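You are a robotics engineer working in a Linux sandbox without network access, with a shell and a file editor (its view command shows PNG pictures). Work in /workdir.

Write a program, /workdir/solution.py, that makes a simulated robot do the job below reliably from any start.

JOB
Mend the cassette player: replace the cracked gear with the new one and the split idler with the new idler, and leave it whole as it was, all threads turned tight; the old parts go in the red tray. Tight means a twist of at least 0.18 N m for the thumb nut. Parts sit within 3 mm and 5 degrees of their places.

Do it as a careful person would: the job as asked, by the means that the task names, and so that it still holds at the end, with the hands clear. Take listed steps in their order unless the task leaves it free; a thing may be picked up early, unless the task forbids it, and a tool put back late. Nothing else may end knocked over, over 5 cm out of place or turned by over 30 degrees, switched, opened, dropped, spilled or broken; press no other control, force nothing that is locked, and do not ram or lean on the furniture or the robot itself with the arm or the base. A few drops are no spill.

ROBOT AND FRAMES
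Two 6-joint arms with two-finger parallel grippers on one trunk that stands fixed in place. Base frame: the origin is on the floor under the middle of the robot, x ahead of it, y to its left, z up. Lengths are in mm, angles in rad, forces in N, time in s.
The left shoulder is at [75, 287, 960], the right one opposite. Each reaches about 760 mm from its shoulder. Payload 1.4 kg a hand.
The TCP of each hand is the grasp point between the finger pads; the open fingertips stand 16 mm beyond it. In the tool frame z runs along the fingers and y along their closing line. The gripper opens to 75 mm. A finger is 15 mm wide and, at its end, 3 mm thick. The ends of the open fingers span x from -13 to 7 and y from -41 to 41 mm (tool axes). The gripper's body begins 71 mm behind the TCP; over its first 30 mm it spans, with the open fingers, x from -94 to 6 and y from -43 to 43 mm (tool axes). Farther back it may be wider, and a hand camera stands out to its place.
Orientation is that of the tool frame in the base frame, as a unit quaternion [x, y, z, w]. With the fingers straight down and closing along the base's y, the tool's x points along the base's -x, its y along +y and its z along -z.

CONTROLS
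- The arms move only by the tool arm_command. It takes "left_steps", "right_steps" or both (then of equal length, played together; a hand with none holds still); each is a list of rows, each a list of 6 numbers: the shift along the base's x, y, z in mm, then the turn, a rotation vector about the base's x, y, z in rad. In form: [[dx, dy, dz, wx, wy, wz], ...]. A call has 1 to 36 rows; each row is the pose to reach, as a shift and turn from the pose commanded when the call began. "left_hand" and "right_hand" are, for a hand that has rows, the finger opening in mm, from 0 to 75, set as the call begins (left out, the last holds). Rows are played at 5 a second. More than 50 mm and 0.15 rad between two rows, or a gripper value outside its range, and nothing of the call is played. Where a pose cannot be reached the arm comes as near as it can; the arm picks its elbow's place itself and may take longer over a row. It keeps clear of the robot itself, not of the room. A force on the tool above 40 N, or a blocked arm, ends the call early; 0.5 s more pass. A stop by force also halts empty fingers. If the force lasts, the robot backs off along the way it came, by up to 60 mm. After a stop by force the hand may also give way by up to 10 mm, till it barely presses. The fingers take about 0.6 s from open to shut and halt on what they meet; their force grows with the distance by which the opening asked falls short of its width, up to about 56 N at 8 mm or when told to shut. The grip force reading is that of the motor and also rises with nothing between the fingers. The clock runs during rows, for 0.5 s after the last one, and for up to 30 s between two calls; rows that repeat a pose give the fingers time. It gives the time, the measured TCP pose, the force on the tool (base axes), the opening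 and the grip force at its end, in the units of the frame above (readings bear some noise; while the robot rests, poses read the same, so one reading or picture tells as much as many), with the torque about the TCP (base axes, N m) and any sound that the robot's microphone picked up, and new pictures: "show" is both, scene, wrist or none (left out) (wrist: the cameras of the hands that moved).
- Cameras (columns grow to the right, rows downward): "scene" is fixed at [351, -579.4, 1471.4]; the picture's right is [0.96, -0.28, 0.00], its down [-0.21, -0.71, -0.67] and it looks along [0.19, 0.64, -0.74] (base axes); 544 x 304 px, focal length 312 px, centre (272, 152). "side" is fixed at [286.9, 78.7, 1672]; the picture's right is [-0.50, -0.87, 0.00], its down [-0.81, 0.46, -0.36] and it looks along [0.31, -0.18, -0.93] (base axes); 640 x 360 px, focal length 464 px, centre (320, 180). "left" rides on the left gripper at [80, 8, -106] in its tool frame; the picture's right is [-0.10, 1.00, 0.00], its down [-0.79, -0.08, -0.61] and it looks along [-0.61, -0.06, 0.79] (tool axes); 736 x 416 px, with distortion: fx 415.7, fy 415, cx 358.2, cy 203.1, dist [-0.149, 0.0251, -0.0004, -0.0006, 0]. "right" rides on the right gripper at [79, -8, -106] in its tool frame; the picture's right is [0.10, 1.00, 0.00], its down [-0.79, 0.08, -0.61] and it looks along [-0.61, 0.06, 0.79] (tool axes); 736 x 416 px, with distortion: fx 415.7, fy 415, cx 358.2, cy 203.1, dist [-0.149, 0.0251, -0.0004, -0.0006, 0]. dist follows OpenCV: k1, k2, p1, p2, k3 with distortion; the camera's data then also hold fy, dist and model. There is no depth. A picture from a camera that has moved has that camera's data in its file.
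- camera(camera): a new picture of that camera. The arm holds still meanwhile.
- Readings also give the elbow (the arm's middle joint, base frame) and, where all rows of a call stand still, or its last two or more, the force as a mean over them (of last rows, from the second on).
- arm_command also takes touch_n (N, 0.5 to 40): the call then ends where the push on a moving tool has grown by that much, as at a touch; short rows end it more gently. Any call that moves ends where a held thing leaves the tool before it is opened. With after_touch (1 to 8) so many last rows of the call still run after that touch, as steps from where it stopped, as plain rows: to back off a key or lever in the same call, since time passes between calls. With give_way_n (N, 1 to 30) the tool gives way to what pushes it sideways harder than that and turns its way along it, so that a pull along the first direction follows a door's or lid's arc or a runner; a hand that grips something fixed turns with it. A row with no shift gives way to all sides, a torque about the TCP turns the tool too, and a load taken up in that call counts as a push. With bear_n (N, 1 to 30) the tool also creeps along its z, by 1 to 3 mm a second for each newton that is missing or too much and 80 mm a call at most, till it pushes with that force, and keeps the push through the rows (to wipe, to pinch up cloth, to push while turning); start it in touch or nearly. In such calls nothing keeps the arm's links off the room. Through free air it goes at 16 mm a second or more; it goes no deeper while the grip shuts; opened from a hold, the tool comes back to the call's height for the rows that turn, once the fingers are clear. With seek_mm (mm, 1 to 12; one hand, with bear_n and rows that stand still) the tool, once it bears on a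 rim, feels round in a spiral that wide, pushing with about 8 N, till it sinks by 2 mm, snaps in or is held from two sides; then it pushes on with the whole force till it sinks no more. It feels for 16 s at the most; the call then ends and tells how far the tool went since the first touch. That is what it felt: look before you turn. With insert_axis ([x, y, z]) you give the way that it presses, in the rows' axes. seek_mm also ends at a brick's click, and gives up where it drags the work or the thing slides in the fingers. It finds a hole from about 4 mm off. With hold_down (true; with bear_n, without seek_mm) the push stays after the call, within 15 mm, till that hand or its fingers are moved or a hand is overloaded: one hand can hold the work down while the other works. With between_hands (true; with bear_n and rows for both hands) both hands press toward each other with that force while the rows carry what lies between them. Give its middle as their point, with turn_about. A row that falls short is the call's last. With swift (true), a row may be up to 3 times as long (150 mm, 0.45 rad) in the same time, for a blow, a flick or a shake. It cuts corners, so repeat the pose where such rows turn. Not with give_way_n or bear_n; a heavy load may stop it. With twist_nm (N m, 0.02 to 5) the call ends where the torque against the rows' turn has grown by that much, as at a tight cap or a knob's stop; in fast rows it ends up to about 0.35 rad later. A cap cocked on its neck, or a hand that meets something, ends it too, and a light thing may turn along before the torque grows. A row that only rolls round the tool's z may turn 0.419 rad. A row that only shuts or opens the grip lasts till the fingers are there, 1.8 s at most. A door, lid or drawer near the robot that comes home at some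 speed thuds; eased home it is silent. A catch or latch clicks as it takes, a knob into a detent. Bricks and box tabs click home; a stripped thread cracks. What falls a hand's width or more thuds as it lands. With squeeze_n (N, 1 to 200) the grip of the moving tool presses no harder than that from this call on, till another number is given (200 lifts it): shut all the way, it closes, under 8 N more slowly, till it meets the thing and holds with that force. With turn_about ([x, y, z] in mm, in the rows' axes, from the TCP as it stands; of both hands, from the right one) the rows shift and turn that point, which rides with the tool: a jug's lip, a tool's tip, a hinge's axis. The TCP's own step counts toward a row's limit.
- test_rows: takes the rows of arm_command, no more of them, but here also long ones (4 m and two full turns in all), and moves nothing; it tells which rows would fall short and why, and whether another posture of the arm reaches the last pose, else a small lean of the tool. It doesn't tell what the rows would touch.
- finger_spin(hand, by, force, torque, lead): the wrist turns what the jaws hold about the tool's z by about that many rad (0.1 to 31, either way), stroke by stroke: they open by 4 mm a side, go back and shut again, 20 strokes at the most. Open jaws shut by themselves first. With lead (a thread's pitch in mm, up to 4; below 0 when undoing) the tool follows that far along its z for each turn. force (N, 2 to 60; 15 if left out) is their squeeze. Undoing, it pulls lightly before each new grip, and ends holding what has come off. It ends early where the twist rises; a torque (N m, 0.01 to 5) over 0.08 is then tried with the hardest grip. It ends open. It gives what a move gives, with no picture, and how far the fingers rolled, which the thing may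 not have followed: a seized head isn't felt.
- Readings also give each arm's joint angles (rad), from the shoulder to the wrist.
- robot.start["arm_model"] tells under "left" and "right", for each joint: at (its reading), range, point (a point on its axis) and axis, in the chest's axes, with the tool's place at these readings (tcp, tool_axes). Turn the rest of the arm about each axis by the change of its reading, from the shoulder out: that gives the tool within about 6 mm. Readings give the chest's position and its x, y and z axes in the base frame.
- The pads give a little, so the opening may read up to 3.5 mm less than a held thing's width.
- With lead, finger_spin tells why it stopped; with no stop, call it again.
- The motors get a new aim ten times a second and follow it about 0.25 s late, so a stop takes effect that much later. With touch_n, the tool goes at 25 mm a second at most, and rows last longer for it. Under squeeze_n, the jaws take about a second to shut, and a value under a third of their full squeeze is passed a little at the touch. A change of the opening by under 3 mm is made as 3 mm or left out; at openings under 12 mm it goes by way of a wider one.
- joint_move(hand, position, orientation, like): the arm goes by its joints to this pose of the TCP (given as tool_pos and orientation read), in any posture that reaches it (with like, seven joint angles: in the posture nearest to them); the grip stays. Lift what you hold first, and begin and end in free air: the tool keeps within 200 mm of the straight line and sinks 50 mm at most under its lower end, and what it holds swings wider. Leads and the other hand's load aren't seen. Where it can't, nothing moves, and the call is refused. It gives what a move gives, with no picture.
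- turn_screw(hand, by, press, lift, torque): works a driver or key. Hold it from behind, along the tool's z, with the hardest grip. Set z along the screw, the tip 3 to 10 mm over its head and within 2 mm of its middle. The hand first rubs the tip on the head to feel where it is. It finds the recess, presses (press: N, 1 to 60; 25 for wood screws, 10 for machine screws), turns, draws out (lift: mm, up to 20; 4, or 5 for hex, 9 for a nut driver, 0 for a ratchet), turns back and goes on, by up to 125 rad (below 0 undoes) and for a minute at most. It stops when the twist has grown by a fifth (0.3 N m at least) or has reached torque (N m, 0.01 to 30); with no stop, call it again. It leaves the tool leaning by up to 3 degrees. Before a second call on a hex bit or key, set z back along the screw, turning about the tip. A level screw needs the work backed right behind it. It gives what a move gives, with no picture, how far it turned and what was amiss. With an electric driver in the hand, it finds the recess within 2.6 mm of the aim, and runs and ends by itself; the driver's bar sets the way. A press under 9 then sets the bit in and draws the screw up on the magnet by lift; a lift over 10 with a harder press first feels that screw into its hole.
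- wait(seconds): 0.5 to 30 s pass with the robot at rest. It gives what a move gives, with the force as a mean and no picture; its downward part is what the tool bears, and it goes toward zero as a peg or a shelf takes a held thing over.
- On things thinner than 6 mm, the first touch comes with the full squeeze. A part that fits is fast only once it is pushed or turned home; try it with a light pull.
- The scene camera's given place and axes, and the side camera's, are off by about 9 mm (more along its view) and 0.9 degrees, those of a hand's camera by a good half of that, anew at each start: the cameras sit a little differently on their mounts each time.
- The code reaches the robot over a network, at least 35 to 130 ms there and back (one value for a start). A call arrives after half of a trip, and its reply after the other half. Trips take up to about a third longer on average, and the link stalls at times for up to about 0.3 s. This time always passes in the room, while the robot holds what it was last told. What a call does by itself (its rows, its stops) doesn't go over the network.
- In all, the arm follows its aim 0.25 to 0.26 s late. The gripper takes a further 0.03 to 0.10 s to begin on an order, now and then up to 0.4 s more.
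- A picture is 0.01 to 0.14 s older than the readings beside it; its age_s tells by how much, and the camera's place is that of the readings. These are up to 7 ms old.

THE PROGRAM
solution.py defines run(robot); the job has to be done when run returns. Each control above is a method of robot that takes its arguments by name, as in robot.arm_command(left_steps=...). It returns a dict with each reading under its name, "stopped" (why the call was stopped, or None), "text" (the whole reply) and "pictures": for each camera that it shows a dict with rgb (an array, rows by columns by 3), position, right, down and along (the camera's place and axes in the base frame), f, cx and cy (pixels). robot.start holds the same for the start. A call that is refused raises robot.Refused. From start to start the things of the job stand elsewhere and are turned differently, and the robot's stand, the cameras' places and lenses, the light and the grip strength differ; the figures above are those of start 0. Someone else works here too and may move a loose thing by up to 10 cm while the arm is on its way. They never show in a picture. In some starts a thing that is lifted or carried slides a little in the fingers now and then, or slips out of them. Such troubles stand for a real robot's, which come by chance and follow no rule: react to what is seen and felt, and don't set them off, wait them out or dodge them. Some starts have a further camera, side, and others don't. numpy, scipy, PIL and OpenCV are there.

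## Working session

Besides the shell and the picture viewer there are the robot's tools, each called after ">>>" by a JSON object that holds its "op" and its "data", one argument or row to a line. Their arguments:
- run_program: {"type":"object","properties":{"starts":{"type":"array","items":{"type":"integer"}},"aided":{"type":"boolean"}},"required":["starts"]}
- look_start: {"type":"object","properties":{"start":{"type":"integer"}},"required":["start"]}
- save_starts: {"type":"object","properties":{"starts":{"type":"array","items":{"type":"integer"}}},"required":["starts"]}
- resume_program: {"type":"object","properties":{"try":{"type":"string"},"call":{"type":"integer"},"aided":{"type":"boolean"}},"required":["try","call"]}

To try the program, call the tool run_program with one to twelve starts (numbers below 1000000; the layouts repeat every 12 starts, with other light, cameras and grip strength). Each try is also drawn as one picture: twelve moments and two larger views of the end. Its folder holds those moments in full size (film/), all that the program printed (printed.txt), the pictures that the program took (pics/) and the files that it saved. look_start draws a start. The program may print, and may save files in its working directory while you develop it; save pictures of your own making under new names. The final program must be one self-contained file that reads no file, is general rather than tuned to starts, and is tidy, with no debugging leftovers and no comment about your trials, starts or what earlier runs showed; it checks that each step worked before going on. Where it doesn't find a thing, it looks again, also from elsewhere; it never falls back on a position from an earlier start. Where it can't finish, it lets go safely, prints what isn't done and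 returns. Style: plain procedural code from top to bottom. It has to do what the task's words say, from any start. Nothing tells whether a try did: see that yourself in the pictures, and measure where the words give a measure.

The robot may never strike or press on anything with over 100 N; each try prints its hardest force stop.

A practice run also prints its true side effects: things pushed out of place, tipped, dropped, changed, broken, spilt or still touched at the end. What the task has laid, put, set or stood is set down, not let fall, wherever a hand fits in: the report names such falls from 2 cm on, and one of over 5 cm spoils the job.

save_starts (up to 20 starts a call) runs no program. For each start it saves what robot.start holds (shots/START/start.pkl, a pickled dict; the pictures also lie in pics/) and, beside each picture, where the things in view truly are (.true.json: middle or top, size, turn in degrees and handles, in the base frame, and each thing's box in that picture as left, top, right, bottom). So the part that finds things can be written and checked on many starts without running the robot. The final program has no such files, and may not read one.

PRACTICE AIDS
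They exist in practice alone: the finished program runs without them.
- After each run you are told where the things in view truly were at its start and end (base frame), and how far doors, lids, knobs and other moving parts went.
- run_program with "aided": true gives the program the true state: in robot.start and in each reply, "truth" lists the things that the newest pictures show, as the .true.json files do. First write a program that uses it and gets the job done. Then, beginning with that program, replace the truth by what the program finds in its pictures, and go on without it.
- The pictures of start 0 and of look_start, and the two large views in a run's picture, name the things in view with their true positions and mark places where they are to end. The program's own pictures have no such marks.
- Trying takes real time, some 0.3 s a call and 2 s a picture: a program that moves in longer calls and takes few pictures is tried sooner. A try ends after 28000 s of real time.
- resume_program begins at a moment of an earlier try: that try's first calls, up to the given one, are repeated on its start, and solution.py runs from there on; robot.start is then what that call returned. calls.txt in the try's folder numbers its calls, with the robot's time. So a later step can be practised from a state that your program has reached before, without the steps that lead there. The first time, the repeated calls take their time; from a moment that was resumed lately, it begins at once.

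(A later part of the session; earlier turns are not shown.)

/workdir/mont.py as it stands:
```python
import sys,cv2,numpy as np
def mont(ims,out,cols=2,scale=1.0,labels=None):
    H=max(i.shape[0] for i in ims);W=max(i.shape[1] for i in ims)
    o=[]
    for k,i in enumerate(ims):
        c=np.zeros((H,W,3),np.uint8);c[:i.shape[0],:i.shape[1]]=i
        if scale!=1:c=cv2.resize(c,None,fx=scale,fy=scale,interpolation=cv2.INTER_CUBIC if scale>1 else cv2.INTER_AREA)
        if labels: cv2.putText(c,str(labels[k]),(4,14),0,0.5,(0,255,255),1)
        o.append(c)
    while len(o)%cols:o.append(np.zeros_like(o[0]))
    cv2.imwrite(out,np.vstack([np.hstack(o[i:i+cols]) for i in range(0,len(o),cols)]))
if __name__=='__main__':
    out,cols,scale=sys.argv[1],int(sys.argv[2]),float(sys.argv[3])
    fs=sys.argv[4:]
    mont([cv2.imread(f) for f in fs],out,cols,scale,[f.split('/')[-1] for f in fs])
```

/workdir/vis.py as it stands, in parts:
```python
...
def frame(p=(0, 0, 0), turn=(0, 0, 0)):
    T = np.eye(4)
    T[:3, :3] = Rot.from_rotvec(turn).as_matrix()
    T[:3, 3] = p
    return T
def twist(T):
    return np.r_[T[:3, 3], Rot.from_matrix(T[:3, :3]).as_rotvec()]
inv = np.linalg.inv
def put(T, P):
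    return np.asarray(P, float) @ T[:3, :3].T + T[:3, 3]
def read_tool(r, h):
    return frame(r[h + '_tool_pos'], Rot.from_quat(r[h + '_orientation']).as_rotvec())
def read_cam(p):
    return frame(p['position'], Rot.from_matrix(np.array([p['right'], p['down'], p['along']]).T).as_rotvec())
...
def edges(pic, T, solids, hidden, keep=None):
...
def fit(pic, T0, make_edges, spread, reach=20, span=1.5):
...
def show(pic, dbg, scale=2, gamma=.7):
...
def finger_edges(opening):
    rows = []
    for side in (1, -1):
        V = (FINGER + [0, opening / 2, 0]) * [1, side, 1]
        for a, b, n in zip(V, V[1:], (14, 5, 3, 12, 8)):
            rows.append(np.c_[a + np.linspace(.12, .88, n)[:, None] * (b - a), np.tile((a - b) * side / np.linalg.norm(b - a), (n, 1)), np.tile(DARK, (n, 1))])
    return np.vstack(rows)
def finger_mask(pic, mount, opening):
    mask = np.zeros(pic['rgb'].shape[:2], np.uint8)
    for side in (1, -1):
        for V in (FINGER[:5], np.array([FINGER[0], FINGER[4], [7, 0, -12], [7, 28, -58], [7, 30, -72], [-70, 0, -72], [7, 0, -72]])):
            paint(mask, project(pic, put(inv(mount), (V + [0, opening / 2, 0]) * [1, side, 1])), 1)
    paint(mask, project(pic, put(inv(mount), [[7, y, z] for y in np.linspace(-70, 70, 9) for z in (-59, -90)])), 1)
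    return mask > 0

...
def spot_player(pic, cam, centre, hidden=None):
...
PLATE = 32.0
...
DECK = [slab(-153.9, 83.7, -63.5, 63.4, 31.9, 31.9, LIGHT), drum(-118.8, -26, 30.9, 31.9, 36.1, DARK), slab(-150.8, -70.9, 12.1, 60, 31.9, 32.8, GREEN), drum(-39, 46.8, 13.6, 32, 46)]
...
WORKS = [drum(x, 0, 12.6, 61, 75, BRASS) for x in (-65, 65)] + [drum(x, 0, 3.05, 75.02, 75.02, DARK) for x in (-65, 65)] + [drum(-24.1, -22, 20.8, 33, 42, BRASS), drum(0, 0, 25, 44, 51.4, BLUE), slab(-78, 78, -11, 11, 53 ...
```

```bash
cd /workdir && mkdir -p src && cp vis.py src/a_vis.py && cat > src/b_arm.py <<'E'

from types import SimpleNamespace
from scipy.optimize import least_squares

JOINTS = [0, 1, 3, 4, 5, 6]
TABLE = 740.0

class Trouble(Exception):
    pass

def new_arm(job, side):
    m = job.reply['arm_model'][side]
    axes, points, zero, span = (np.array(m[k], float)[JOINTS] for k in ('axis', 'point', 'at', 'range'))
    tool = frame(m['tcp'], Rot.from_matrix(np.array(m['tool_axes']).T).as_rotvec())
    span[2, 0] = .3
    return SimpleNamespace(job=job, side=side, axes=axes / np.linalg.norm(axes, axis=1, keepdims=True), points=points, zero=zero, span=span, tool=tool,
                           chest=frame(job.reply['chest position']), fix=np.zeros(18), mount=None, player=None, opening=75.0)

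def forward(arm, q):
    T, ways, places = arm.chest, [], []
    for axis, point, angle in zip(arm.axes, arm.points, q - arm.zero):
        ways.append(T[:3, :3] @ axis)
        places.append(put(T, point))
        link = frame(turn=axis * angle)
        link[:3, 3] = point - link[:3, :3] @ point
        T = T @ link
    T = T @ arm.tool
    return T, np.c_[np.cross(ways, T[:3, 3] - places), ways].T

def gap(A, B):
    return np.r_[B[:3, 3] - A[:3, 3], Rot.from_matrix(B[:3, :3] @ A[:3, :3].T).as_rotvec()]

def joints(arm):
    return np.array(arm.job.reply[arm.side + '_joint angles'])[JOINTS]

def solve(arm, T):
    goal = inv(frame(arm.fix[6:9], arm.fix[9:12])) @ T @ inv(frame(arm.fix[12:15], arm.fix[15:]))
    bearing = np.arctan2(*(goal[1::-1, 3] - arm.points[0, 1::-1]))
    q = np.array([bearing * arm.axes[0, 2], .7, 1.3, 1.1, 1.57, 0])
    scale = np.repeat([1, 200], 3)
    for _ in range(40):
        here, J = forward(arm, q + arm.fix[:6])
        miss, J = gap(here, goal) * scale, J * scale[:, None]
        if np.linalg.norm(miss) < .1:
            break
        step = J.T @ np.linalg.solve(J @ J.T + 9 * np.eye(6), miss)
        q = np.clip(q + step * min(1, .6 / np.abs(step).max()), *arm.span.T)
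    return q, np.linalg.norm(miss)

def corrected(arm, q, fix):
    return frame(fix[6:9], fix[9:12]) @ forward(arm, q + fix[:6])[0] @ frame(fix[12:15], fix[15:])

def tool_pose(arm):
    q = joints(arm)
    return corrected(arm, q, arm.fix) @ inv(forward(arm, q)[0]) @ read_tool(arm.job.reply, arm.side)

def play(arm, rows, opening=None, **options):
    if opening is not None:
        arm.opening = options[arm.side + '_hand'] = float(opening)
    arm.job.reply = arm.job.robot.arm_command(**{arm.side + '_steps': np.round(rows, 5).tolist()}, **options)
    return arm.job.reply

def as_read(arm, T):
    now = read_tool(arm.job.reply, arm.side)
    q = joints(arm)
    J = forward(arm, q)[1]
    fixed = forward(arm, q + arm.fix[:6])[1]
    tilt = frame(turn=arm.fix[9:12])[:3, :3].T
    miss = gap(tool_pose(arm), T)
    miss = np.r_[tilt @ miss[:3], tilt @ miss[3:]]
    scale = np.repeat([1, 200], 3)
    A = fixed * scale[:, None]
    dq = A.T @ np.linalg.solve(A @ A.T + 25 * np.eye(6), miss * scale)
    return miss + (J - fixed) @ dq

def glide(arm, T, pace=20.0, gain=1.0, **options):
    move = as_read(arm, T) * gain
    n = int(np.clip(np.ceil(max(np.linalg.norm(move[:3]) / pace, np.linalg.norm(move[3:]) / .1)), 1, 36))
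    return play(arm, np.arange(1, n + 1)[:, None] / n * move, **options)

def travel(arm, T, opening=None):
    q0, (q1, miss) = joints(arm), solve(arm, T)
    if miss > 25:
        print('MISS', miss, T[:3, 3])
    legs = int(np.ceil(np.abs(q1 - q0).max() / 1.8 + 1e-6))
    for leg in range(legs):
        a = joints(arm)
        b = q0 + (q1 - q0) * (leg + 1) / legs
        first = forward(arm, a)[0]
        for n in range(1, 37):
            rows = np.array([gap(first, forward(arm, a + (b - a) * k / n)[0]) for k in range(n + 1)])
            step = np.diff(rows, axis=0)
            if np.linalg.norm(step[:, :3], axis=1).max() < 35 and np.linalg.norm(step[:, 3:], axis=1).max() < .14:
                break
        play(arm, rows[1:], opening)

def settle(arm, T, within=1.5, tries=6):
    for _ in range(tries):
        miss = gap(tool_pose(arm), T)
        if np.linalg.norm(miss[:2]) < within and abs(miss[2]) < 2 * within and np.linalg.norm(miss[3:]) < .025:
            return True
        glide(arm, T, gain=.7)
    return False

def down(place, yaw, pitch=0.0):
    return frame(place, [0, 0, yaw]) @ frame(turn=[0, -pitch, 0]) @ np.diag([-1., 1, -1, 1])

def raised(T, by):
    return frame([0, 0, by]) @ T

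def fingers(arm, opening, **options):
    play(arm, np.zeros((1, 6)), opening, **options)
    return width(arm)

def width(arm):
    return arm.job.reply[arm.side + '_grip_width']

def snap(arm):
    arm.job.reply = arm.job.robot.camera(camera=arm.side)
    pic = arm.job.reply['pictures'][arm.side]
    arm.job.keep(arm, pic)
    return pic

def find_mount(arm, pic):
    given = inv(read_tool(arm.job.reply, arm.side)) @ read_cam(pic)
    E = finger_edges(width(arm))
    T, quality, _, _ = fit(pic, inv(given), lambda T: E, [5, 5, 7, .006, .006, .006], reach=40)
    arm.mount = inv(T)
    return quality

def eye(arm):
    return tool_pose(arm) @ arm.mount

def sight_player(arm, pic, guess, solids, reach=16, spread=(8, 8, 8, .04, .04, .04), hidden=None):
    mask = finger_mask(pic, arm.mount, width(arm))
    if hidden is not None:
        mask |= hidden
    T, quality, H, dbg = fit(pic, inv(eye(arm)) @ guess, lambda T: edges(pic, T, solids, mask), spread, reach)
    arm.job.draw(pic, [dbg], 'player %.2f' % quality)
    return eye(arm) @ T, quality, H

def level(T):
    return frame([T[0, 3], T[1, 3], TABLE], [0, 0, np.arctan2(T[1, 0], T[0, 0])])

def bearing(arm, place):
    return np.arctan2(place[1] - arm.points[0, 1], place[0] - arm.points[0, 0])

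def distance(arm, place):
    return np.hypot(*(np.asarray(place)[:2] - arm.points[0, :2]))

def lookout(arm, target, yaw, pitch, away):
    T = down((0, 0, 0), yaw, pitch)
    cam = T @ arm.mount
    return frame(target - put(cam, [0, -.18 * away, away])) @ T

def calibrate(arm, sightings, player):
    prior = np.r_[np.full(6, .05), 25, 25, 25, .03, .03, .03, 1.5, 1.5, 1.5, .01, .01, .01]
    def misses(fix):
        return np.concatenate([root @ twist(inv(corrected(arm, q, fix) @ seen) @ player) for q, seen, root in sightings] + [fix / prior])
    result = least_squares(misses, arm.fix, x_scale=prior, max_nfev=12)
    arm.fix = result.x
    return np.linalg.norm(result.fun[:-18].reshape(-1, 6), axis=1)

def note(arm, T, H):
    q = joints(arm)
    noise = np.diag(np.square([1, 1, .7, .003, .003, .003]))
    root = np.linalg.cholesky(inv(inv(H + np.diag([.01] * 3 + [100] * 3)) + noise)).T
    return q, inv(corrected(arm, q, arm.fix)) @ T, root

def survey(arm):
    job = arm.job
    pic = snap(arm)
    score, guess = spot_player(pic, eye(arm), np.array([480, 0, TABLE + PLATE]), finger_mask(pic, arm.mount, width(arm)))
    T, quality, H = sight_player(arm, pic, guess, DECK + WORKS, 24, (15, 15, 15, .07, .07, .07))
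    print('spot', score, quality)
    if job.player is None:
        job.player = level(T)
    sightings = [note(arm, T, H)]
    calibrate(arm, sightings, job.player)
    mid = put(job.player, [-25, 0, 45])
    for turn, pitch, away in ((0, .15, 260), (.9, .0, 270), (1.5, 0, 220), (0, .45, 230), (-.9, .0, 270), (-1.5, 0, 220), (0, 0, 220)):
        for back in (0, 30, 60, 90):
            way = bearing(arm, mid)
            aim = frame(-back * np.array([np.cos(way), np.sin(way), 0])) @ lookout(arm, mid, way + turn, pitch, away)
            if solve(arm, aim)[1] < 1:
                break
        else:
            continue
        travel(arm, aim, 0)
        T, quality, H = sight_player(arm, snap(arm), job.player, DECK + WORKS, 24, (15, 15, 15, .07, .07, .07))
        e = twist(inv(job.player) @ T)
        if quality > .45:
            sightings.append(note(arm, T, H))
        print('view', turn, pitch, back, round(aim[2, 3]), round(quality, 2), e[:3], np.degrees(e[3:]), calibrate(arm, sightings, job.player))
    arm.player = job.player
    print('fix', np.degrees(arm.fix[:6]), arm.fix[6:9], np.degrees(arm.fix[9:12]), arm.fix[12:15], np.degrees(arm.fix[15:]))
E
python3 - <<'E'
import re
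s=open('/workdir/src/a_vis.py').read()
s=s.replace("T[:3, :3] = Rot.from_rotvec(turn).as_matrix()","T[:3, :3] = cv2.Rodrigues(np.array(turn, float))[0]")
open('/workdir/src/a_vis.py','w').write(s)
E
cat > src/dev.py <<'E'

import pickle, time
np.set_printoptions(precision=1, suppress=True, linewidth=190)
def dev_job(robot):
    job = SimpleNamespace(robot=robot, reply=robot.start, player=None, n=0, kept=[])
    def keep(arm, pic):
        job.kept.append(dict(side=arm.side, pic={k: v for k, v in pic.items()}, tool=tool_pose(arm), mount=arm.mount, width=width(arm), player=arm.player, t=job.reply['t'], truth=job.reply.get('truth')))
    def draw(pic, dbg, label):
        job.n += 1
        im = show(pic, dbg, 1)
        cv2.putText(im, '%s t=%.0f' % (label, job.reply['t']), (200, 400), 0, .6, (0, 255, 255), 1)
        cv2.imwrite('d%03d.jpg' % job.n, im)
    job.keep, job.draw = keep, draw
    return job
def dev_save(job, name='state.pkl'):
    pickle.dump(dict(player=job.player, arms={a.side: dict(fix=a.fix, mount=a.mount, player=a.player) for a in job.arms}), open(name, 'wb'))
    pickle.dump(job.kept, open('kept.pkl', 'wb'))
def where(arm, P=None):
    P = arm.player if P is None else P
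    T = inv(P) @ tool_pose(arm)
    tip = put(T, [0, 0, 16])
    r = arm.job.reply
    return 't%.1f tip %s z-axis %s yaw %.0f q %s w %.1f F %s M %s' % (r['t'], tip, np.degrees(T[:2, 2]), np.degrees(np.arctan2(-T[1, 0], -T[0, 0])), np.round(joints(arm), 2).tolist(), width(arm), r[arm.side + '_contact_force'], r[arm.side + '_ft_torque'])
def said(job):
    r = job.reply
    return ' | '.join(l for l in r['text'].split('\n') if not l.startswith(('left_', 'right_', 'chest', 't:', 'left joints', 'right joints'))) + ' || ' + str(r['stopped'])
def truth_of(job, P, names=('thumb nut', 'bridge bar', 'reel wheel', 'cassette player')):
    return [(t['name'], t['centre'], t['yaw'], t['tilt']) for t in job.reply.get('truth') or [] if t['name'] in names]
E
cat > src/x1.py <<'E'

def run(robot):
    job = dev_job(robot)
    job.arms = [new_arm(job, s) for s in ('left', 'right')]
    L, R = job.arms
    for a in job.arms:
        print('mount', find_mount(a, robot.start['pictures'][a.side]))
    travel(L, down([300, 330, 980], 0), 0)
    fingers(R, 0)
    survey(R)
    try:
        nut = put(job.player, [65, 0, 63 + 16])
        T = down(nut, bearing(R, nut) + .8)
        travel(R, raised(T, 35), 40)
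        settle(R, raised(T, 25))
        R.player, q, H = sight_player(R, snap(R), R.player, DECK + WORKS)
        print('local', q, twist(inv(job.player) @ R.player) * [1, 1, 1, 57, 57, 57])
        T = R.player @ inv(job.player) @ T
        glide(R, T, 8); print(where(R)); settle(R, T, 1.0); print(where(R))
        R.player, q, H = sight_player(R, snap(R), R.player, DECK + WORKS)
        print('local', q, twist(inv(job.player) @ R.player) * [1, 1, 1, 57, 57, 57], where(R))
        fingers(R, 0, squeeze_n=20); print(where(R), said(job))
        snap(R)
        for k in range(6):
            job.reply = robot.finger_spin(hand='right', by=-6.28, force=25, lead=-1.5)
            print(where(R), said(job)); snap(R); print(truth_of(job, None, ['thumb nut']))
            if width(R) < 27: break
        glide(R, raised(tool_pose(R), 30), 8); snap(R); print(where(R), said(job))
    finally:
        dev_save(job)
E
cat > build.sh <<'E'
#!/bin/bash
cd /workdir/src && cat "$@" > ../solution.py && python3 -c "import ast;ast.parse(open('../solution.py').read())"
E
chmod +x build.sh; ./build.sh a_vis.py b_arm.py dev.py x1.py
python3 - <<'E'
import pickle,sys,time
sys.path.insert(0,'/workdir')
from solution import *
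r=pickle.load(open('/workdir/shots/10/start.pkl','rb'))
job=SimpleNamespace(reply=r)
for s in ('left','right'):
    a=new_arm(job,s);print(gap(tool_pose(a),read_tool(r,s)))
    for yaw in (-1.8,-1,0,1,1.8,2.3):
        t=time.time();p=[480,-150 if s=='right' else 150,820];print(s,yaw,solve(a,down(p,bearing(a,p)+yaw)),time.time()-t)
E
```

```text
[ 0. -0.  0. -0. -0. -0.]
left -1.8 (array([ 0.4,  0.8,  1.4,  1. ,  1.6, -1.7]), np.float64(0.033624465030212006)) 0.001210927963256836
left -1 (array([ 0.4,  0.9,  1.2,  1.1,  1.6, -0.9]), np.float64(0.018327755769403844)) 0.0009326934814453125
left 0 (array([ 0.3,  1. ,  1. ,  1.2,  1.6, -0. ]), np.float64(0.001848097803787662)) 0.0008988380432128906
left 1 (array([0.3, 0.9, 1.2, 1.1, 1.6, 0.9]), np.float64(0.017757062738886144)) 0.0008249282836914062
left 1.8 (array([0.2, 0.8, 1.4, 1. , 1.6, 1.7]), np.float64(0.033427213549702774)) 0.001001119613647461
left 2.3 (array([0.3, 0.7, 1.5, 0.9, 1.6, 2.1]), np.float64(32.89462009842572)) 0.007508993148803711
[ 0.  0.  0.  0.  0. -0.]
right -1.8 (array([0.2, 0.8, 1.4, 1. , 1.6, 1.7]), np.float64(0.03346532497927945)) 0.001039743423461914
right -1 (array([0.3, 0.9, 1.2, 1.1, 1.6, 0.9]), np.float64(0.017814062271854985)) 0.00081634521484375
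right 0 (array([ 0.3,  1. ,  1. ,  1.2,  1.6, -0. ]), np.float64(0.0018675634950041503)) 0.0008020401000976562
right 1 (array([ 0.4,  0.9,  1.2,  1.1,  1.6, -0.9]), np.float64(0.01826655639830775)) 0.0008311271667480469
right 1.8 (array([ 0.4,  0.8,  1.4,  1. ,  1.6, -1.7]), np.float64(0.03354390215911833)) 0.001016855239868164
right 2.3 (array([ 0.4,  0.7,  1.5,  0.9,  1.6, -2.1]), np.float64(32.93026527251999)) 0.0074558258056640625
```

>>> {"op": "run_program", "data": {
  "starts": [10],
  "aided": true
}}

```text
start 10: the program crashed; ended at 4 s after 3 calls; force stops 0; side effects: none; picture: runs/007_start10/film.png
truly, at the start (base frame, mm): cassette player middle [461.0, -96.0, 776.0], turned -94.0 degrees; gear middle [457.0, 150.0, 748.0], turned -88.0 degrees; idler middle [558.0, 154.0, 748.0], turned -137.0 degrees; reel wheel middle [468.0, -131.0, 782.0], turned -94.0 degrees; bridge bar middle [468.0, -131.0, 797.0], turned -94.0 degrees; thumb nut middle [472.0, -66.0, 808.0], turned -94.0 degrees; thumb nut middle [463.0, -196.0, 808.0], turned -94.0 degrees; cracked gear middle [447.0, -106.0, 777.0], turned -94.0 degrees; split idler middle [487.0, -153.0, 777.0], turned -94.0 degrees; deck scrap top [526.0, -333.0, 744.0], turned -93.0 degrees; blue tray middle [521.0, 173.0, 746.0], turned -88.0 degrees; red tray middle [526.0, -333.0, 752.0], turned -93.0 degrees
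truly, at the end (base frame, mm): cassette player middle [461.0, -96.0, 776.0], turned -94.0 degrees; gear middle [457.0, 150.0, 748.0], turned -88.0 degrees; idler middle [558.0, 154.0, 748.0], turned -137.0 degrees; reel wheel middle [468.0, -131.0, 782.0], turned -94.0 degrees; bridge bar middle [468.0, -131.0, 797.0], turned -94.0 degrees; thumb nut middle [472.0, -66.0, 808.0], turned -94.0 degrees; thumb nut middle [463.0, -196.0, 808.0], turned -94.0 degrees; cracked gear middle [447.0, -106.0, 777.0], turned -94.0 degrees; split idler middle [487.0, -153.0, 777.0], turned -94.0 degrees; deck scrap top [526.0, -333.0, 744.0], turned -93.0 degrees; blue tray middle [521.0, 173.0, 746.0], turned -88.0 degrees; red tray middle [526.0, -333.0, 752.0], turned -93.0 degrees; orange t-shirt middle [641.0, 433.0, 781.0], its own corners (two of the hem, then the upper outer ends) [[640.0, 422.0, 783.0], [648.0, 426.0, 745.0], [660.0, 493.0, 745.0], [698.0, 390.0, 745.0]], the middle of its top edge [702.0, 438.0, 746.0], 17% lying open; teal tray middle [650.0, 440.0, 746.0], turned -90.0 degrees
mount 0.7348537868477713
mount 0.8388576476136426
Traceback (most recent call last):
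  File "solution.py", line 426, in run
    survey(R)
    ~~~~~~^^^
  File "solution.py", line 364, in survey
    pic = snap(arm)
  File "solution.py", line 313, in snap
    arm.job.keep(arm, pic)
    ~~~~~~~~~~~~^^^^^^^^^^
  File "solution.py", line 395, in keep
    job.kept.append(dict(side=arm.side, pic={k: v for k, v in pic.items()}, tool=tool_pose(arm), mount=arm.mount, width=width(arm), player=arm.player, t=job.reply['t'], truth=job.reply.get('truth')))
                                                                                 ~~~~~~~~~^^^^^
  File "solution.py", line 246, in tool_pose
    q = joints(arm)
  File "solution.py", line 226, in joints
    return np.array(arm.job.reply[arm.side + '_joint angles'])[JOINTS]
                    ~~~~~~~~~~~~~^^^^^^^^^^^^^^^^^^^^^^^^^^^^
KeyError: 'right_joint angles'
```

```bash
cd /workdir && python3 - <<'E'
s=open('src/b_arm.py').read()
s=s.replace("""    arm.job.reply = arm.job.robot.camera(camera=arm.side)
    pic = arm.job.reply['pictures'][arm.side]
""","""    pic = play(arm, np.zeros((2, 6)), show='wrist')['pictures'][arm.side]
""")
open('src/b_arm.py','w').write(s)
E
./build.sh a_vis.py b_arm.py dev.py x1.py
```

```text
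(no output)
```

>>> {"op": "run_program", "data": {
  "starts": [10],
  "aided": true
}}

```text
start 10: the program ran to its end; ended at 69 s after 30 calls; force stops 0; side effects: deck nut1 is still touched; picture: runs/008_start10/film.png
truly, at the start (base frame, mm): cassette player middle [461.0, -96.0, 776.0], turned -94.0 degrees; gear middle [457.0, 150.0, 748.0], turned -88.0 degrees; idler middle [558.0, 154.0, 748.0], turned -137.0 degrees; reel wheel middle [468.0, -131.0, 782.0], turned -94.0 degrees; bridge bar middle [468.0, -131.0, 797.0], turned -94.0 degrees; thumb nut middle [472.0, -66.0, 808.0], turned -94.0 degrees; thumb nut middle [463.0, -196.0, 808.0], turned -94.0 degrees; cracked gear middle [447.0, -106.0, 777.0], turned -94.0 degrees; split idler middle [487.0, -153.0, 777.0], turned -94.0 degrees; deck scrap top [526.0, -333.0, 744.0], turned -93.0 degrees; blue tray middle [521.0, 173.0, 746.0], turned -88.0 degrees; red tray middle [526.0, -333.0, 752.0], turned -93.0 degrees
truly, at the end (base frame, mm): cassette player middle [458.0, -96.0, 777.0], turned -96.0 degrees; gear middle [457.0, 150.0, 748.0], turned -88.0 degrees; idler middle [558.0, 154.0, 748.0], turned -137.0 degrees; reel wheel middle [463.0, -131.0, 785.0], turned -96.0 degrees; bridge bar middle [463.0, -131.0, 800.0], turned -96.0 degrees; thumb nut middle [470.0, -66.0, 810.0], turned -96.0 degrees; thumb nut middle [457.0, -196.0, 812.0], turned -96.0 degrees; cracked gear middle [444.0, -105.0, 779.0], turned -96.0 degrees; split idler middle [482.0, -154.0, 780.0], turned -95.0 degrees; deck scrap top [526.0, -333.0, 744.0], turned -93.0 degrees; red tray middle [526.0, -333.0, 752.0], turned -93.0 degrees; blue tray middle [521.0,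 173.0, 746.0], turned -88.0 degrees; orange t-shirt middle [641.0, 433.0, 781.0], its own corners (two of the hem, then the upper outer ends) [[640.0, 422.0, 783.0], [648.0, 426.0, 745.0], [660.0, 493.0, 745.0], [698.0, 390.0, 745.0]], the middle of its top edge [702.0, 438.0, 746.0], 17% lying open; teal tray middle [650.0, 440.0, 746.0], turned -90.0 degrees; leaflet middle [889.0, -71.0, 873.0], turned -73.0 degrees; yellow tub middle [660.0, -592.0, 762.0], turned -90.0 degrees
mount 0.7348537868477713
mount 0.8388576476136426
spot 0.5334236025810242 0.7393195008649113
view 0 0.15 0 898 0.76 [-7.4 -9.1 -3.3] [-0.2  0.8  0.3] [1.1 0.8]
view 0.9 0.0 0 914 0.85 [2.3 1.7 0.7] [ 0.4 -0.4  0.1] [1.3 1.  0.6]
view 1.5 0 0 869 0.78 [ 0.9  0.8 -0.2] [-0.  0.  0.] [1.3 1.  0.5 0.5]
view 0 0.45 0 858 0.65 [ 2.1  0.5 -0.5] [0.1 0.1 0.2] [1.7 1.5 0.6 0.4 1.2]
view -0.9 0.0 0 914 0.75 [-0.9 -0.8  0.1] [ 0.   0.1 -0.1] [1.7 1.2 0.6 0.4 1.4 0.7]
view -1.5 0 0 869 0.73 [1.6 1.6 0.3] [ 0.1 -0.1 -0.3] [1.7 1.4 0.7 0.7 1.2 1.3 1.8]
view 0 0 0 869 0.76 [ 0.2 -0.6  0.2] [-0.1  0.1  0. ] [1.7 1.4 0.8 0.7 1.2 1.2 1.8 0.7]
fix [-2.3  0.5  0.8 -0.   2.8 -2.4] [14.5 27.  -4.6] [-0.8 -1.  -0.3] [-0.7 -0.2  0.4] [ 0.2 -0.3 -0.1]
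local 0.7419127577478644 [ 2.2  1.5  0.8  0.2 -0.1 -0.2]
t33.6 tip [64.6  2.  65.7] z-axis [0.1 0.3] yaw 160 q [0.3, 0.78, 1.37, 0.98, 1.51, -0.78] w 40.0 F [-0.8, -0.6, 1.3] M [-0.05, 0.05, 0.04]
t34.4 tip [64.1  0.3 61.1] z-axis [ 0.1 -0.4] yaw 160 q [0.3, 0.79, 1.37, 0.98, 1.51, -0.78] w 40.0 F [7.4, 3.1, -1.4] M [-0.07, 0.05, 0.03]
local 0.7363305788878419 [ 3.   1.5  0.4  0.2 -0.3 -0.2] t35.4 tip [64.2  0.2 61.2] z-axis [-0.1 -0.3] yaw 160 q [0.3, 0.79, 1.37, 0.98, 1.51, -0.78] w 40.0 F [0.1, 0.5, -0.4] M [-0.03, 0.01, 0.0]
t37.0 tip [64.5  0.4 59.2] z-axis [-0.6 -0.5] yaw 161 q [0.3, 0.79, 1.38, 0.97, 1.5, -0.81] w 26.8 F [8.3, 3.2, -0.2] M [-0.07, 0.06, 0.32]  || None
t66.0 tip [67.3  3.2 60.5] z-axis [0.3 0.4] yaw -139 q [0.32, 0.63, 1.66, 0.84, 1.52, -1.82] w 24.6 F [2.2, 0.0, 0.3] M [0.09, -0.04, -0.09] fingers rolled: -0.175 | strokes: 3 | stopped: the arm has no room for the strokes || the arm has no room for the strokes
[('thumb nut', [472.0, -66.0, 808.0], -94.0, 0), ('thumb nut', [463.0, -196.0, 808.0], -96.0, 0)]
t69.3 tip [68.  -4.7 65.1] z-axis [ 0.2 -1.8] yaw -139 q [0.32, 0.62, 1.64, 0.9, 1.5, -1.83] w 24.6 F [1.2, 0.2, -9.6] M [-0.06, -0.19, -0.07]  || None
```

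View /workdir/runs/008_start10/film.png

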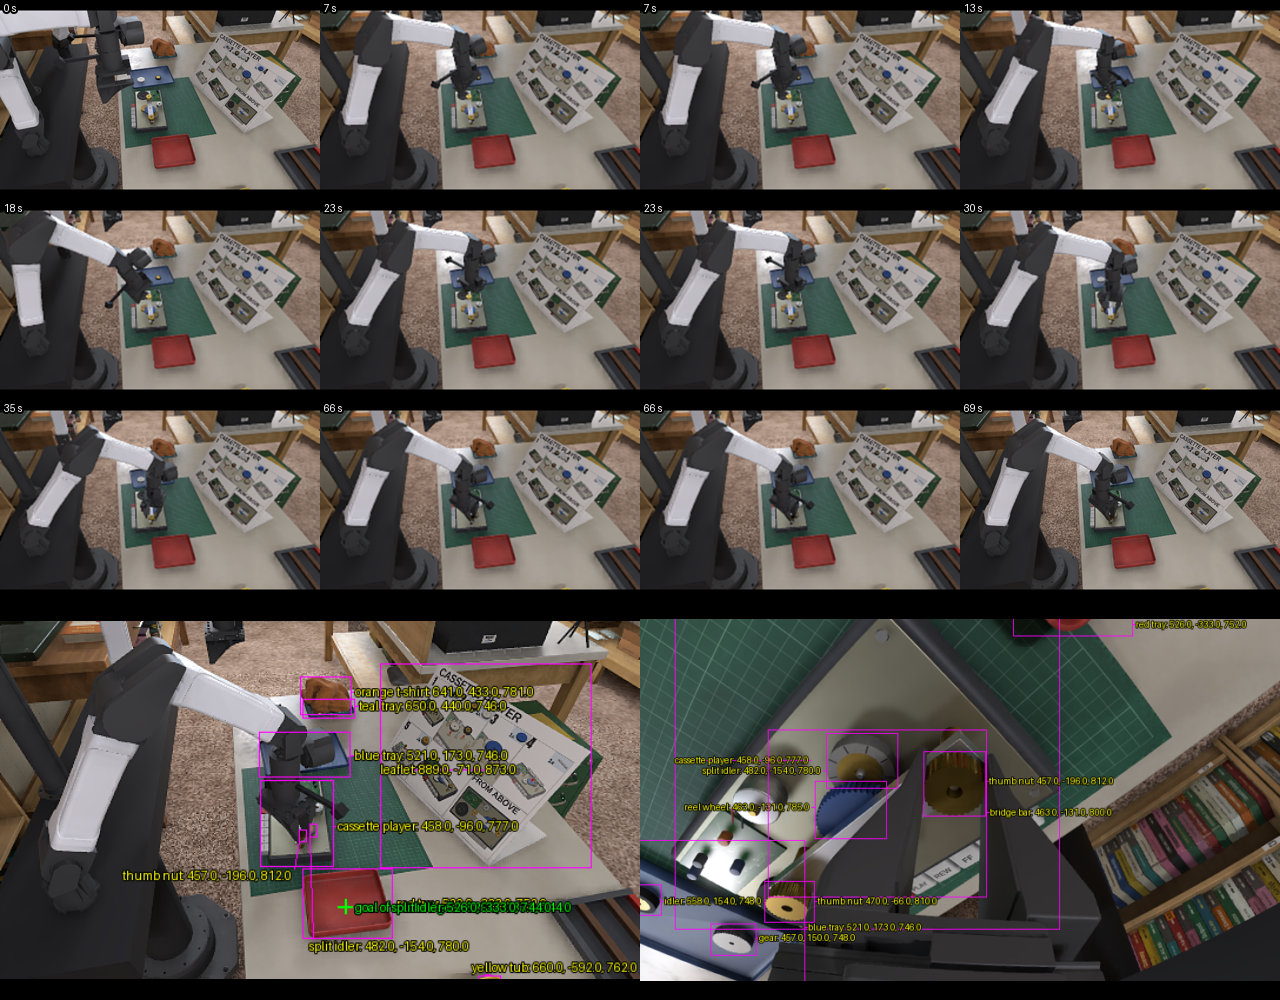

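```bash
cd /workdir && ls runs/008_start10 runs/008_start10/pics && cat runs/008_start10/calls.txt | tail -12 && python3 mont.py v/a.png 2 1.2 $(ls runs/008_start10/pics/*right.png | tail -4)
```

```text
runs/008_start10:
calls.txt
d001.jpg
d002.jpg
d003.jpg
d004.jpg
d005.jpg
d006.jpg
d007.jpg
d008.jpg
d009.jpg
d010.jpg
film
film.png
kept.pkl
pics
printed.txt
solution.py
state.pkl

runs/008_start10/pics:
000_left.json
000_left.png
000_right.json
000_right.png
000_scene.json
000_scene.png
000_side.json
000_side.png
003_right.json
003_right.png
006_right.json
006_right.png
008_right.json
008_right.png
011_right.json
011_right.png
013_right.json
013_right.png
016_right.json
016_right.png
019_right.json
019_right.png
021_right.json
021_right.png
026_right.json
026_right.png
029_right.json
029_right.png
032_right.json
032_right.png
035_right.json
035_right.png
037_right.json
037_right.png
19 30.5 s arm_command
20 31.2 s arm_command
21 32.2 s arm_command
22 33.6 s arm_command
23 34.4 s arm_command
24 35.4 s arm_command
25 37.0 s arm_command
26 37.9 s arm_command
27 66.0 s finger_spin
28 67.0 s arm_command
29 68.4 s arm_command
30 69.3 s arm_command
```

View /workdir/v/a.png

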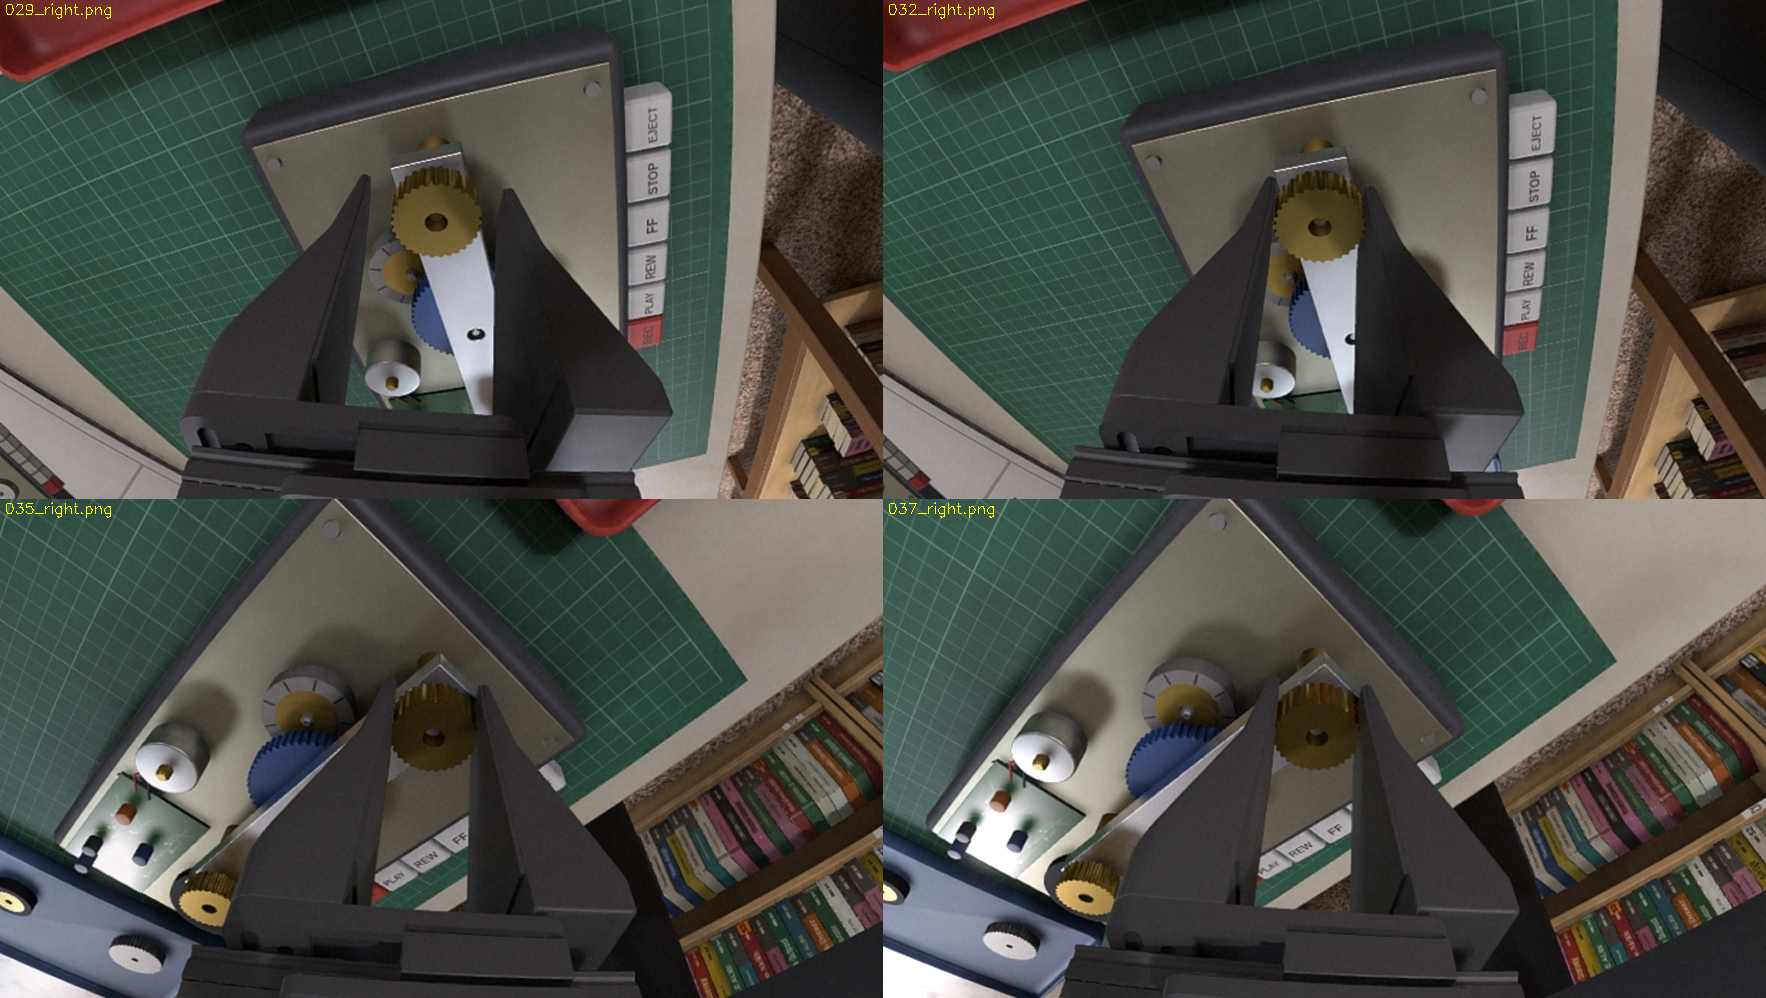

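```bash
cd /workdir && cat > src/x1.py <<'E'

def load(job, path):
    st = pickle.load(open(path, 'rb'))
    job.player = st['player']
    for a in job.arms:
        a.__dict__.update(st['arms'][a.side])

def start_job(robot, path=None):
    job = dev_job(robot)
    if path:
        job.reply = dict(robot.start, arm_model=pickle.load(open('/workdir/shots/10/start.pkl', 'rb'))['arm_model'])
    job.arms = [new_arm(job, s) for s in ('left', 'right')]
    if path:
        load(job, path)
    return job

def run(robot):
    print(list(robot.start))
    job = start_job(robot, '/workdir/runs/008_start10/state.pkl')
    L, R = job.arms
    try:
        nut = put(R.player, [65, 0, 68 + 16])
        T = down(nut, bearing(R, nut) + .8)
        glide(R, raised(T, 3), 8); print(where(R)); settle(R, T, 1.0); print(where(R))
        R.player, q, H = sight_player(R, snap(R), R.player, DECK + WORKS)
        print('local', q, twist(inv(job.player) @ R.player) * [1, 1, 1, 57, 57, 57], where(R))
        fingers(R, 0, squeeze_n=20); print(where(R), said(job))
        snap(R)
        for k in range(6):
            job.reply = robot.finger_spin(hand='right', by=-6.28, force=25, lead=-1.5)
            print(where(R), said(job)); snap(R); print(truth_of(job, None, ['thumb nut']))
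            if width(R) < 27: break
    finally:
        dev_save(job)
E
./build.sh a_vis.py b_arm.py dev.py x1.py
```

```text
(no output)
```

>>> {"op": "resume_program", "data": {
  "try": "008_start10",
  "call": 21,
  "aided": true
}}

```text
start 10: the program ran to its end; ended at 258 s after 17 calls; force stops 0; side effects: deck bridge is still touched; picture: runs/009_start10/film.png
truly, at the start (base frame, mm): cassette player middle [461.0, -96.0, 776.0], turned -94.0 degrees; gear middle [457.0, 150.0, 748.0], turned -88.0 degrees; idler middle [558.0, 154.0, 748.0], turned -137.0 degrees; reel wheel middle [468.0, -131.0, 782.0], turned -94.0 degrees; bridge bar middle [468.0, -131.0, 797.0], turned -94.0 degrees; thumb nut middle [472.0, -66.0, 808.0], turned -94.0 degrees; thumb nut middle [463.0, -196.0, 808.0], turned -94.0 degrees; cracked gear middle [447.0, -106.0, 777.0], turned -94.0 degrees; split idler middle [487.0, -153.0, 777.0], turned -94.0 degrees; deck scrap top [526.0, -333.0, 744.0], turned -93.0 degrees; blue tray middle [521.0, 173.0, 746.0], turned -88.0 degrees; red tray middle [526.0, -333.0, 752.0], turned -93.0 degrees
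truly, at the end (base frame, mm): cassette player middle [461.0, -95.0, 776.0], turned -94.0 degrees; gear middle [457.0, 150.0, 748.0], turned -88.0 degrees; idler middle [558.0, 154.0, 748.0], turned -137.0 degrees; reel wheel middle [467.0, -131.0, 782.0], turned -94.0 degrees; bridge bar middle [468.0, -131.0, 797.0], turned -94.0 degrees; thumb nut middle [472.0, -66.0, 808.0], turned -94.0 degrees; thumb nut middle [462.0, -196.0, 809.0], turned -54.0 degrees; cracked gear middle [447.0, -105.0, 777.0], turned -94.0 degrees; split idler middle [486.0, -153.0, 777.0], turned -94.0 degrees; deck scrap top [526.0, -333.0, 744.0], turned -93.0 degrees; red tray middle [526.0, -333.0, 752.0], turned -93.0 degrees; blue tray middle [521.0, 173.0, 746.0], turned -88.0 degrees; orange t-shirt middle [641.0, 433.0, 781.0], its own corners (two of the hem, then the upper outer ends) [[640.0, 422.0, 783.0], [648.0, 426.0, 745.0], [660.0, 493.0, 745.0], [698.0, 390.0, 745.0]], the middle of its top edge [702.0, 438.0, 746.0], 17% lying open; leaflet middle [889.0, -71.0, 873.0], turned -73.0 degrees; yellow tub middle [660.0, -592.0, 762.0], turned -90.0 degrees; teal tray middle [650.0, 440.0, 746.0], turned -90.0 degrees
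] M [0.02, 0.03, -0.04]
t34.1 tip [65.4 -0.1 68.3] z-axis [-0.3 -0.4] yaw 159 q [0.3, 0.78, 1.37, 1.0, 1.5, -0.78] w 40.0 F [-9.8, -2.4, -0.1] M [0.05, -0.11, 0.05]
local 0.736058029468348 [ 2.4  1.2  0.4  0.1 -0.2 -0.2] t35.1 tip [65.4  0.1 67.8] z-axis [-0.3 -0.4] yaw 159 q [0.3, 0.78, 1.37, 1.0, 1.5, -0.78] w 40.0 F [-2.8, 0.1, -0.8] M [-0.01, -0.04, 0.08]
t37.1 tip [65.1 -0.2 66.1] z-axis [-0.2 -0.6] yaw 159 q [0.3, 0.78, 1.36, 1.0, 1.5, -0.78] w 24.5 F [2.1, 0.3, -0.2] M [0.08, -0.16, 0.07]  || None
t107.2 tip [63.5 -0.9 60.7] z-axis [ 0.9 -0.3] yaw -126 q [0.33, 0.6, 1.7, 0.84, 1.52, -2.04] w 75.0 F [-0.2, -0.5, 0.9] M [-0.12, 0.02, -0.07] fingers rolled: -0.925 | strokes: 4 || None
[('thumb nut', [472.0, -66.0, 808.0], -94.0, 0), ('thumb nut', [463.0, -196.0, 809.0], -45.0, 0)]
t181.4 tip [61.7  2.2 54.2] z-axis [ 0.6 -0.2] yaw -126 q [0.32, 0.62, 1.69, 0.82, 1.52, -2.05] w 74.6 F [0.0, -0.2, 0.3] M [-0.05, -0.02, -0.04] fingers rolled: -0.052 | strokes: 3 || None
[('thumb nut', [472.0, -66.0, 808.0], -94.0, 0), ('thumb nut', [463.0, -196.0, 809.0], -52.0, 0)]
t247.9 tip [71.4 12.5 45.1] z-axis [0.5 0.6] yaw -129 q [0.3, 0.66, 1.68, 0.79, 1.53, -2.02] w 34.0 F [1.8, -1.7, 1.9] M [0.22, -0.07, -0.12] fingers rolled: -0.035 | strokes: 2 | stopped: the grip shut on nothing || the grip shut on nothing
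[('thumb nut', [472.0, -66.0, 808.0], -94.0, 0), ('thumb nut', [462.0, -196.0, 809.0], -54.0, 0)]
t250.9 tip [71.5 12.5 45.2] z-axis [0.5 0.6] yaw -129 q [0.3, 0.66, 1.68, 0.79, 1.53, -2.02] w 33.9 F [1.6, -1.4, 1.6] M [0.16, -0.1, -0.16] fingers rolled: 0.0 | strokes: 0 | stopped: the jaws are shut, and hold nothing || the jaws are shut, and hold nothing
[('thumb nut', [472.0, -66.0, 808.0], -94.0, 0), ('thumb nut', [462.0, -196.0, 809.0], -54.0, 0)]
t253.9 tip [71.5 12.5 45.2] z-axis [0.5 0.6] yaw -129 q [0.3, 0.66, 1.68, 0.79, 1.53, -2.02] w 33.8 F [0.4, -1.1, 2.1] M [0.19, -0.08, -0.14] fingers rolled: 0.0 | strokes: 0 | stopped: the jaws are shut, and hold nothing || the jaws are shut, and hold nothing
[('thumb nut', [472.0, -66.0, 808.0], -94.0, 0), ('thumb nut', [462.0, -196.0, 809.0], -54.0, 0)]
t257.0 tip [71.6 12.5 45.2] z-axis [0.5 0.6] yaw -129 q [0.3, 0.66, 1.68, 0.79, 1.53, -2.02] w 33.7 F [0.9, -1.5, 1.2] M [0.16, -0.09, -0.14] fingers rolled: 0.0 | strokes: 0 | stopped: the jaws are shut, and hold nothing || the jaws are shut, and hold nothing
[('thumb nut', [472.0, -66.0, 808.0], -94.0, 0), ('thumb nut', [462.0, -196.0, 809.0], -54.0, 0)]
```

```bash
cd /workdir && python3 - <<'E'
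s=open('src/b_arm.py').read()
s=s.replace("""    arm.job.reply = arm.job.robot.arm_command(**{arm.side + '_steps': np.round(rows, 5).tolist()}, **options)
    return arm.job.reply
""","""    reply = arm.job.reply = arm.job.robot.arm_command(**{arm.side + '_steps': np.round(rows, 5).tolist()}, **options)
    if reply['stopped'] or 'out of reach' in reply['text']:
        print('RESET', said(arm.job))
        arm.goal = read_tool(reply, arm.side)
    else:
        arm.goal = frame(arm.goal[:3, 3] + rows[-1][:3], rows[-1][3:]) @ frame(-arm.goal[:3, 3]) @ arm.goal
    return reply

def lead(arm):
    return gap(read_tool(arm.job.reply, arm.side), arm.goal)

def sweep(arm, poses, **options):
    path = [forward(arm, solve(arm, T)[0])[0] for T in poses]
    return play(arm, np.array([gap(path[0], T) for T in path[1:]]), **options)
""")
s=s.replace("mount=None, player=None,","mount=None, player=None, goal=read_tool(job.reply, side),")
open('src/b_arm.py','w').write(s)
s=open('src/dev.py').read()
s=s.replace("F %s M %s' % (","F %s M %s lead %s' % (").replace("r[arm.side + '_ft_torque'])","r[arm.side + '_ft_torque'], lead(arm) * [1, 1, 1, 57.3, 57.3, 57.3])")
s=s.replace("player=a.player) for a in job.arms}","player=a.player) for a in job.arms}, log=job.log").replace("n=0, kept=[])","n=0, kept=[], log=[])")
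s+='''
def load(job, path):
    st = pickle.load(open(path, 'rb'))
    job.player = st['player']
    for a in job.arms:
        a.__dict__.update(st['arms'][a.side])

def start_job(robot, path=None):
    job = dev_job(robot)
    if 'arm_model' not in job.reply:
        job.reply = dict(robot.start, arm_model=pickle.load(open('/workdir/shots/10/start.pkl', 'rb'))['arm_model'])
    job.arms = [new_arm(job, s) for s in ('left', 'right')]
    if path:
        load(job, path)
    return job
'''
open('src/dev.py','w').write(s)
E
head -3 runs/009_start10/printed.txt
cat > src/x1.py <<'E'

def run(robot):
    job = start_job(robot, '/workdir/runs/008_start10/state.pkl')
    L, R = job.arms
    try:
        def at(turn, z):
            nut = put(R.player, [65, 0, z + 16])
            return down(nut, bearing(R, nut) + turn)
        z = 68
        travel(R, at(-1.5, 95), 42)
        glide(R, at(-1.5, z + 5), 10)
        for k in range(12):
            settle(R, at(-1.5, z), 1.5)
            print('ready', where(R))
            fingers(R, 0, squeeze_n=30); print('shut ', where(R))
            sweep(R, [at(a, z + 1.5 * (a + 1.5) / 6.28) for a in np.linspace(-1.5, 1.5, 24)]); print('turnd', where(R))
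            snap(R); print(truth_of(job, None, ['thumb nut']))
            z0 = tool_pose(R)[2, 3]
            play(R, np.array([[0, 0, 5, 0, 0, 0], [0, 0, 10, 0, 0, 0.]])); print('pull ', where(R))
            if tool_pose(R)[2, 3] - z0 > 4:
                glide(R, raised(tool_pose(R), 25), 8); snap(R); print(where(R), truth_of(job, None))
                break
            play(R, np.array([[0, 0, -10, 0, 0, 0.]]))
            fingers(R, 42); print('open ', where(R))
            sweep(R, [at(a, z) for a in np.linspace(1.5, -1.5, 24)]); print('back ', where(R))
            z += .6
    finally:
        dev_save(job)
E
./build.sh a_vis.py b_arm.py dev.py x1.py
```

```text
['stopped', 'text', 't', 'left_tool_pos', 'left_orientation', 'left_contact_force', 'left_mean force', 'left_ft_torque', 'left_grip_width', 'left_gripper_force', 'left_joint angles', 'left_elbow', 'right_tool_pos', 'right_orientation', 'right_contact_force', 'right_mean force', 'right_ft_torque', 'right_grip_width', 'right_gripper_force', 'right_joint angles', 'right_elbow', "right joints allow a turn about the tool's z of", 'chest position', 'chest axes', 'truth', 'pictures', 'arm_model']
t33.3 tip [65.   1.4 74. ] z-axis [-0.6  0.1] yaw 160 q [0.3, 0.76, 1.36, 1.0, 1.5, -0.78] w 40.0 F [0.3, 0.2, 1.2] M [0.02, 0.03, -0.04]
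t34.1 tip [65.4 -0.1 68.3] z-axis [-0.3 -0.4] yaw 159 q [0.3, 0.78, 1.37, 1.0, 1.5, -0.78] w 40.0 F [-9.8, -2.4, -0.1] M [0.05, -0.11, 0.05]
```

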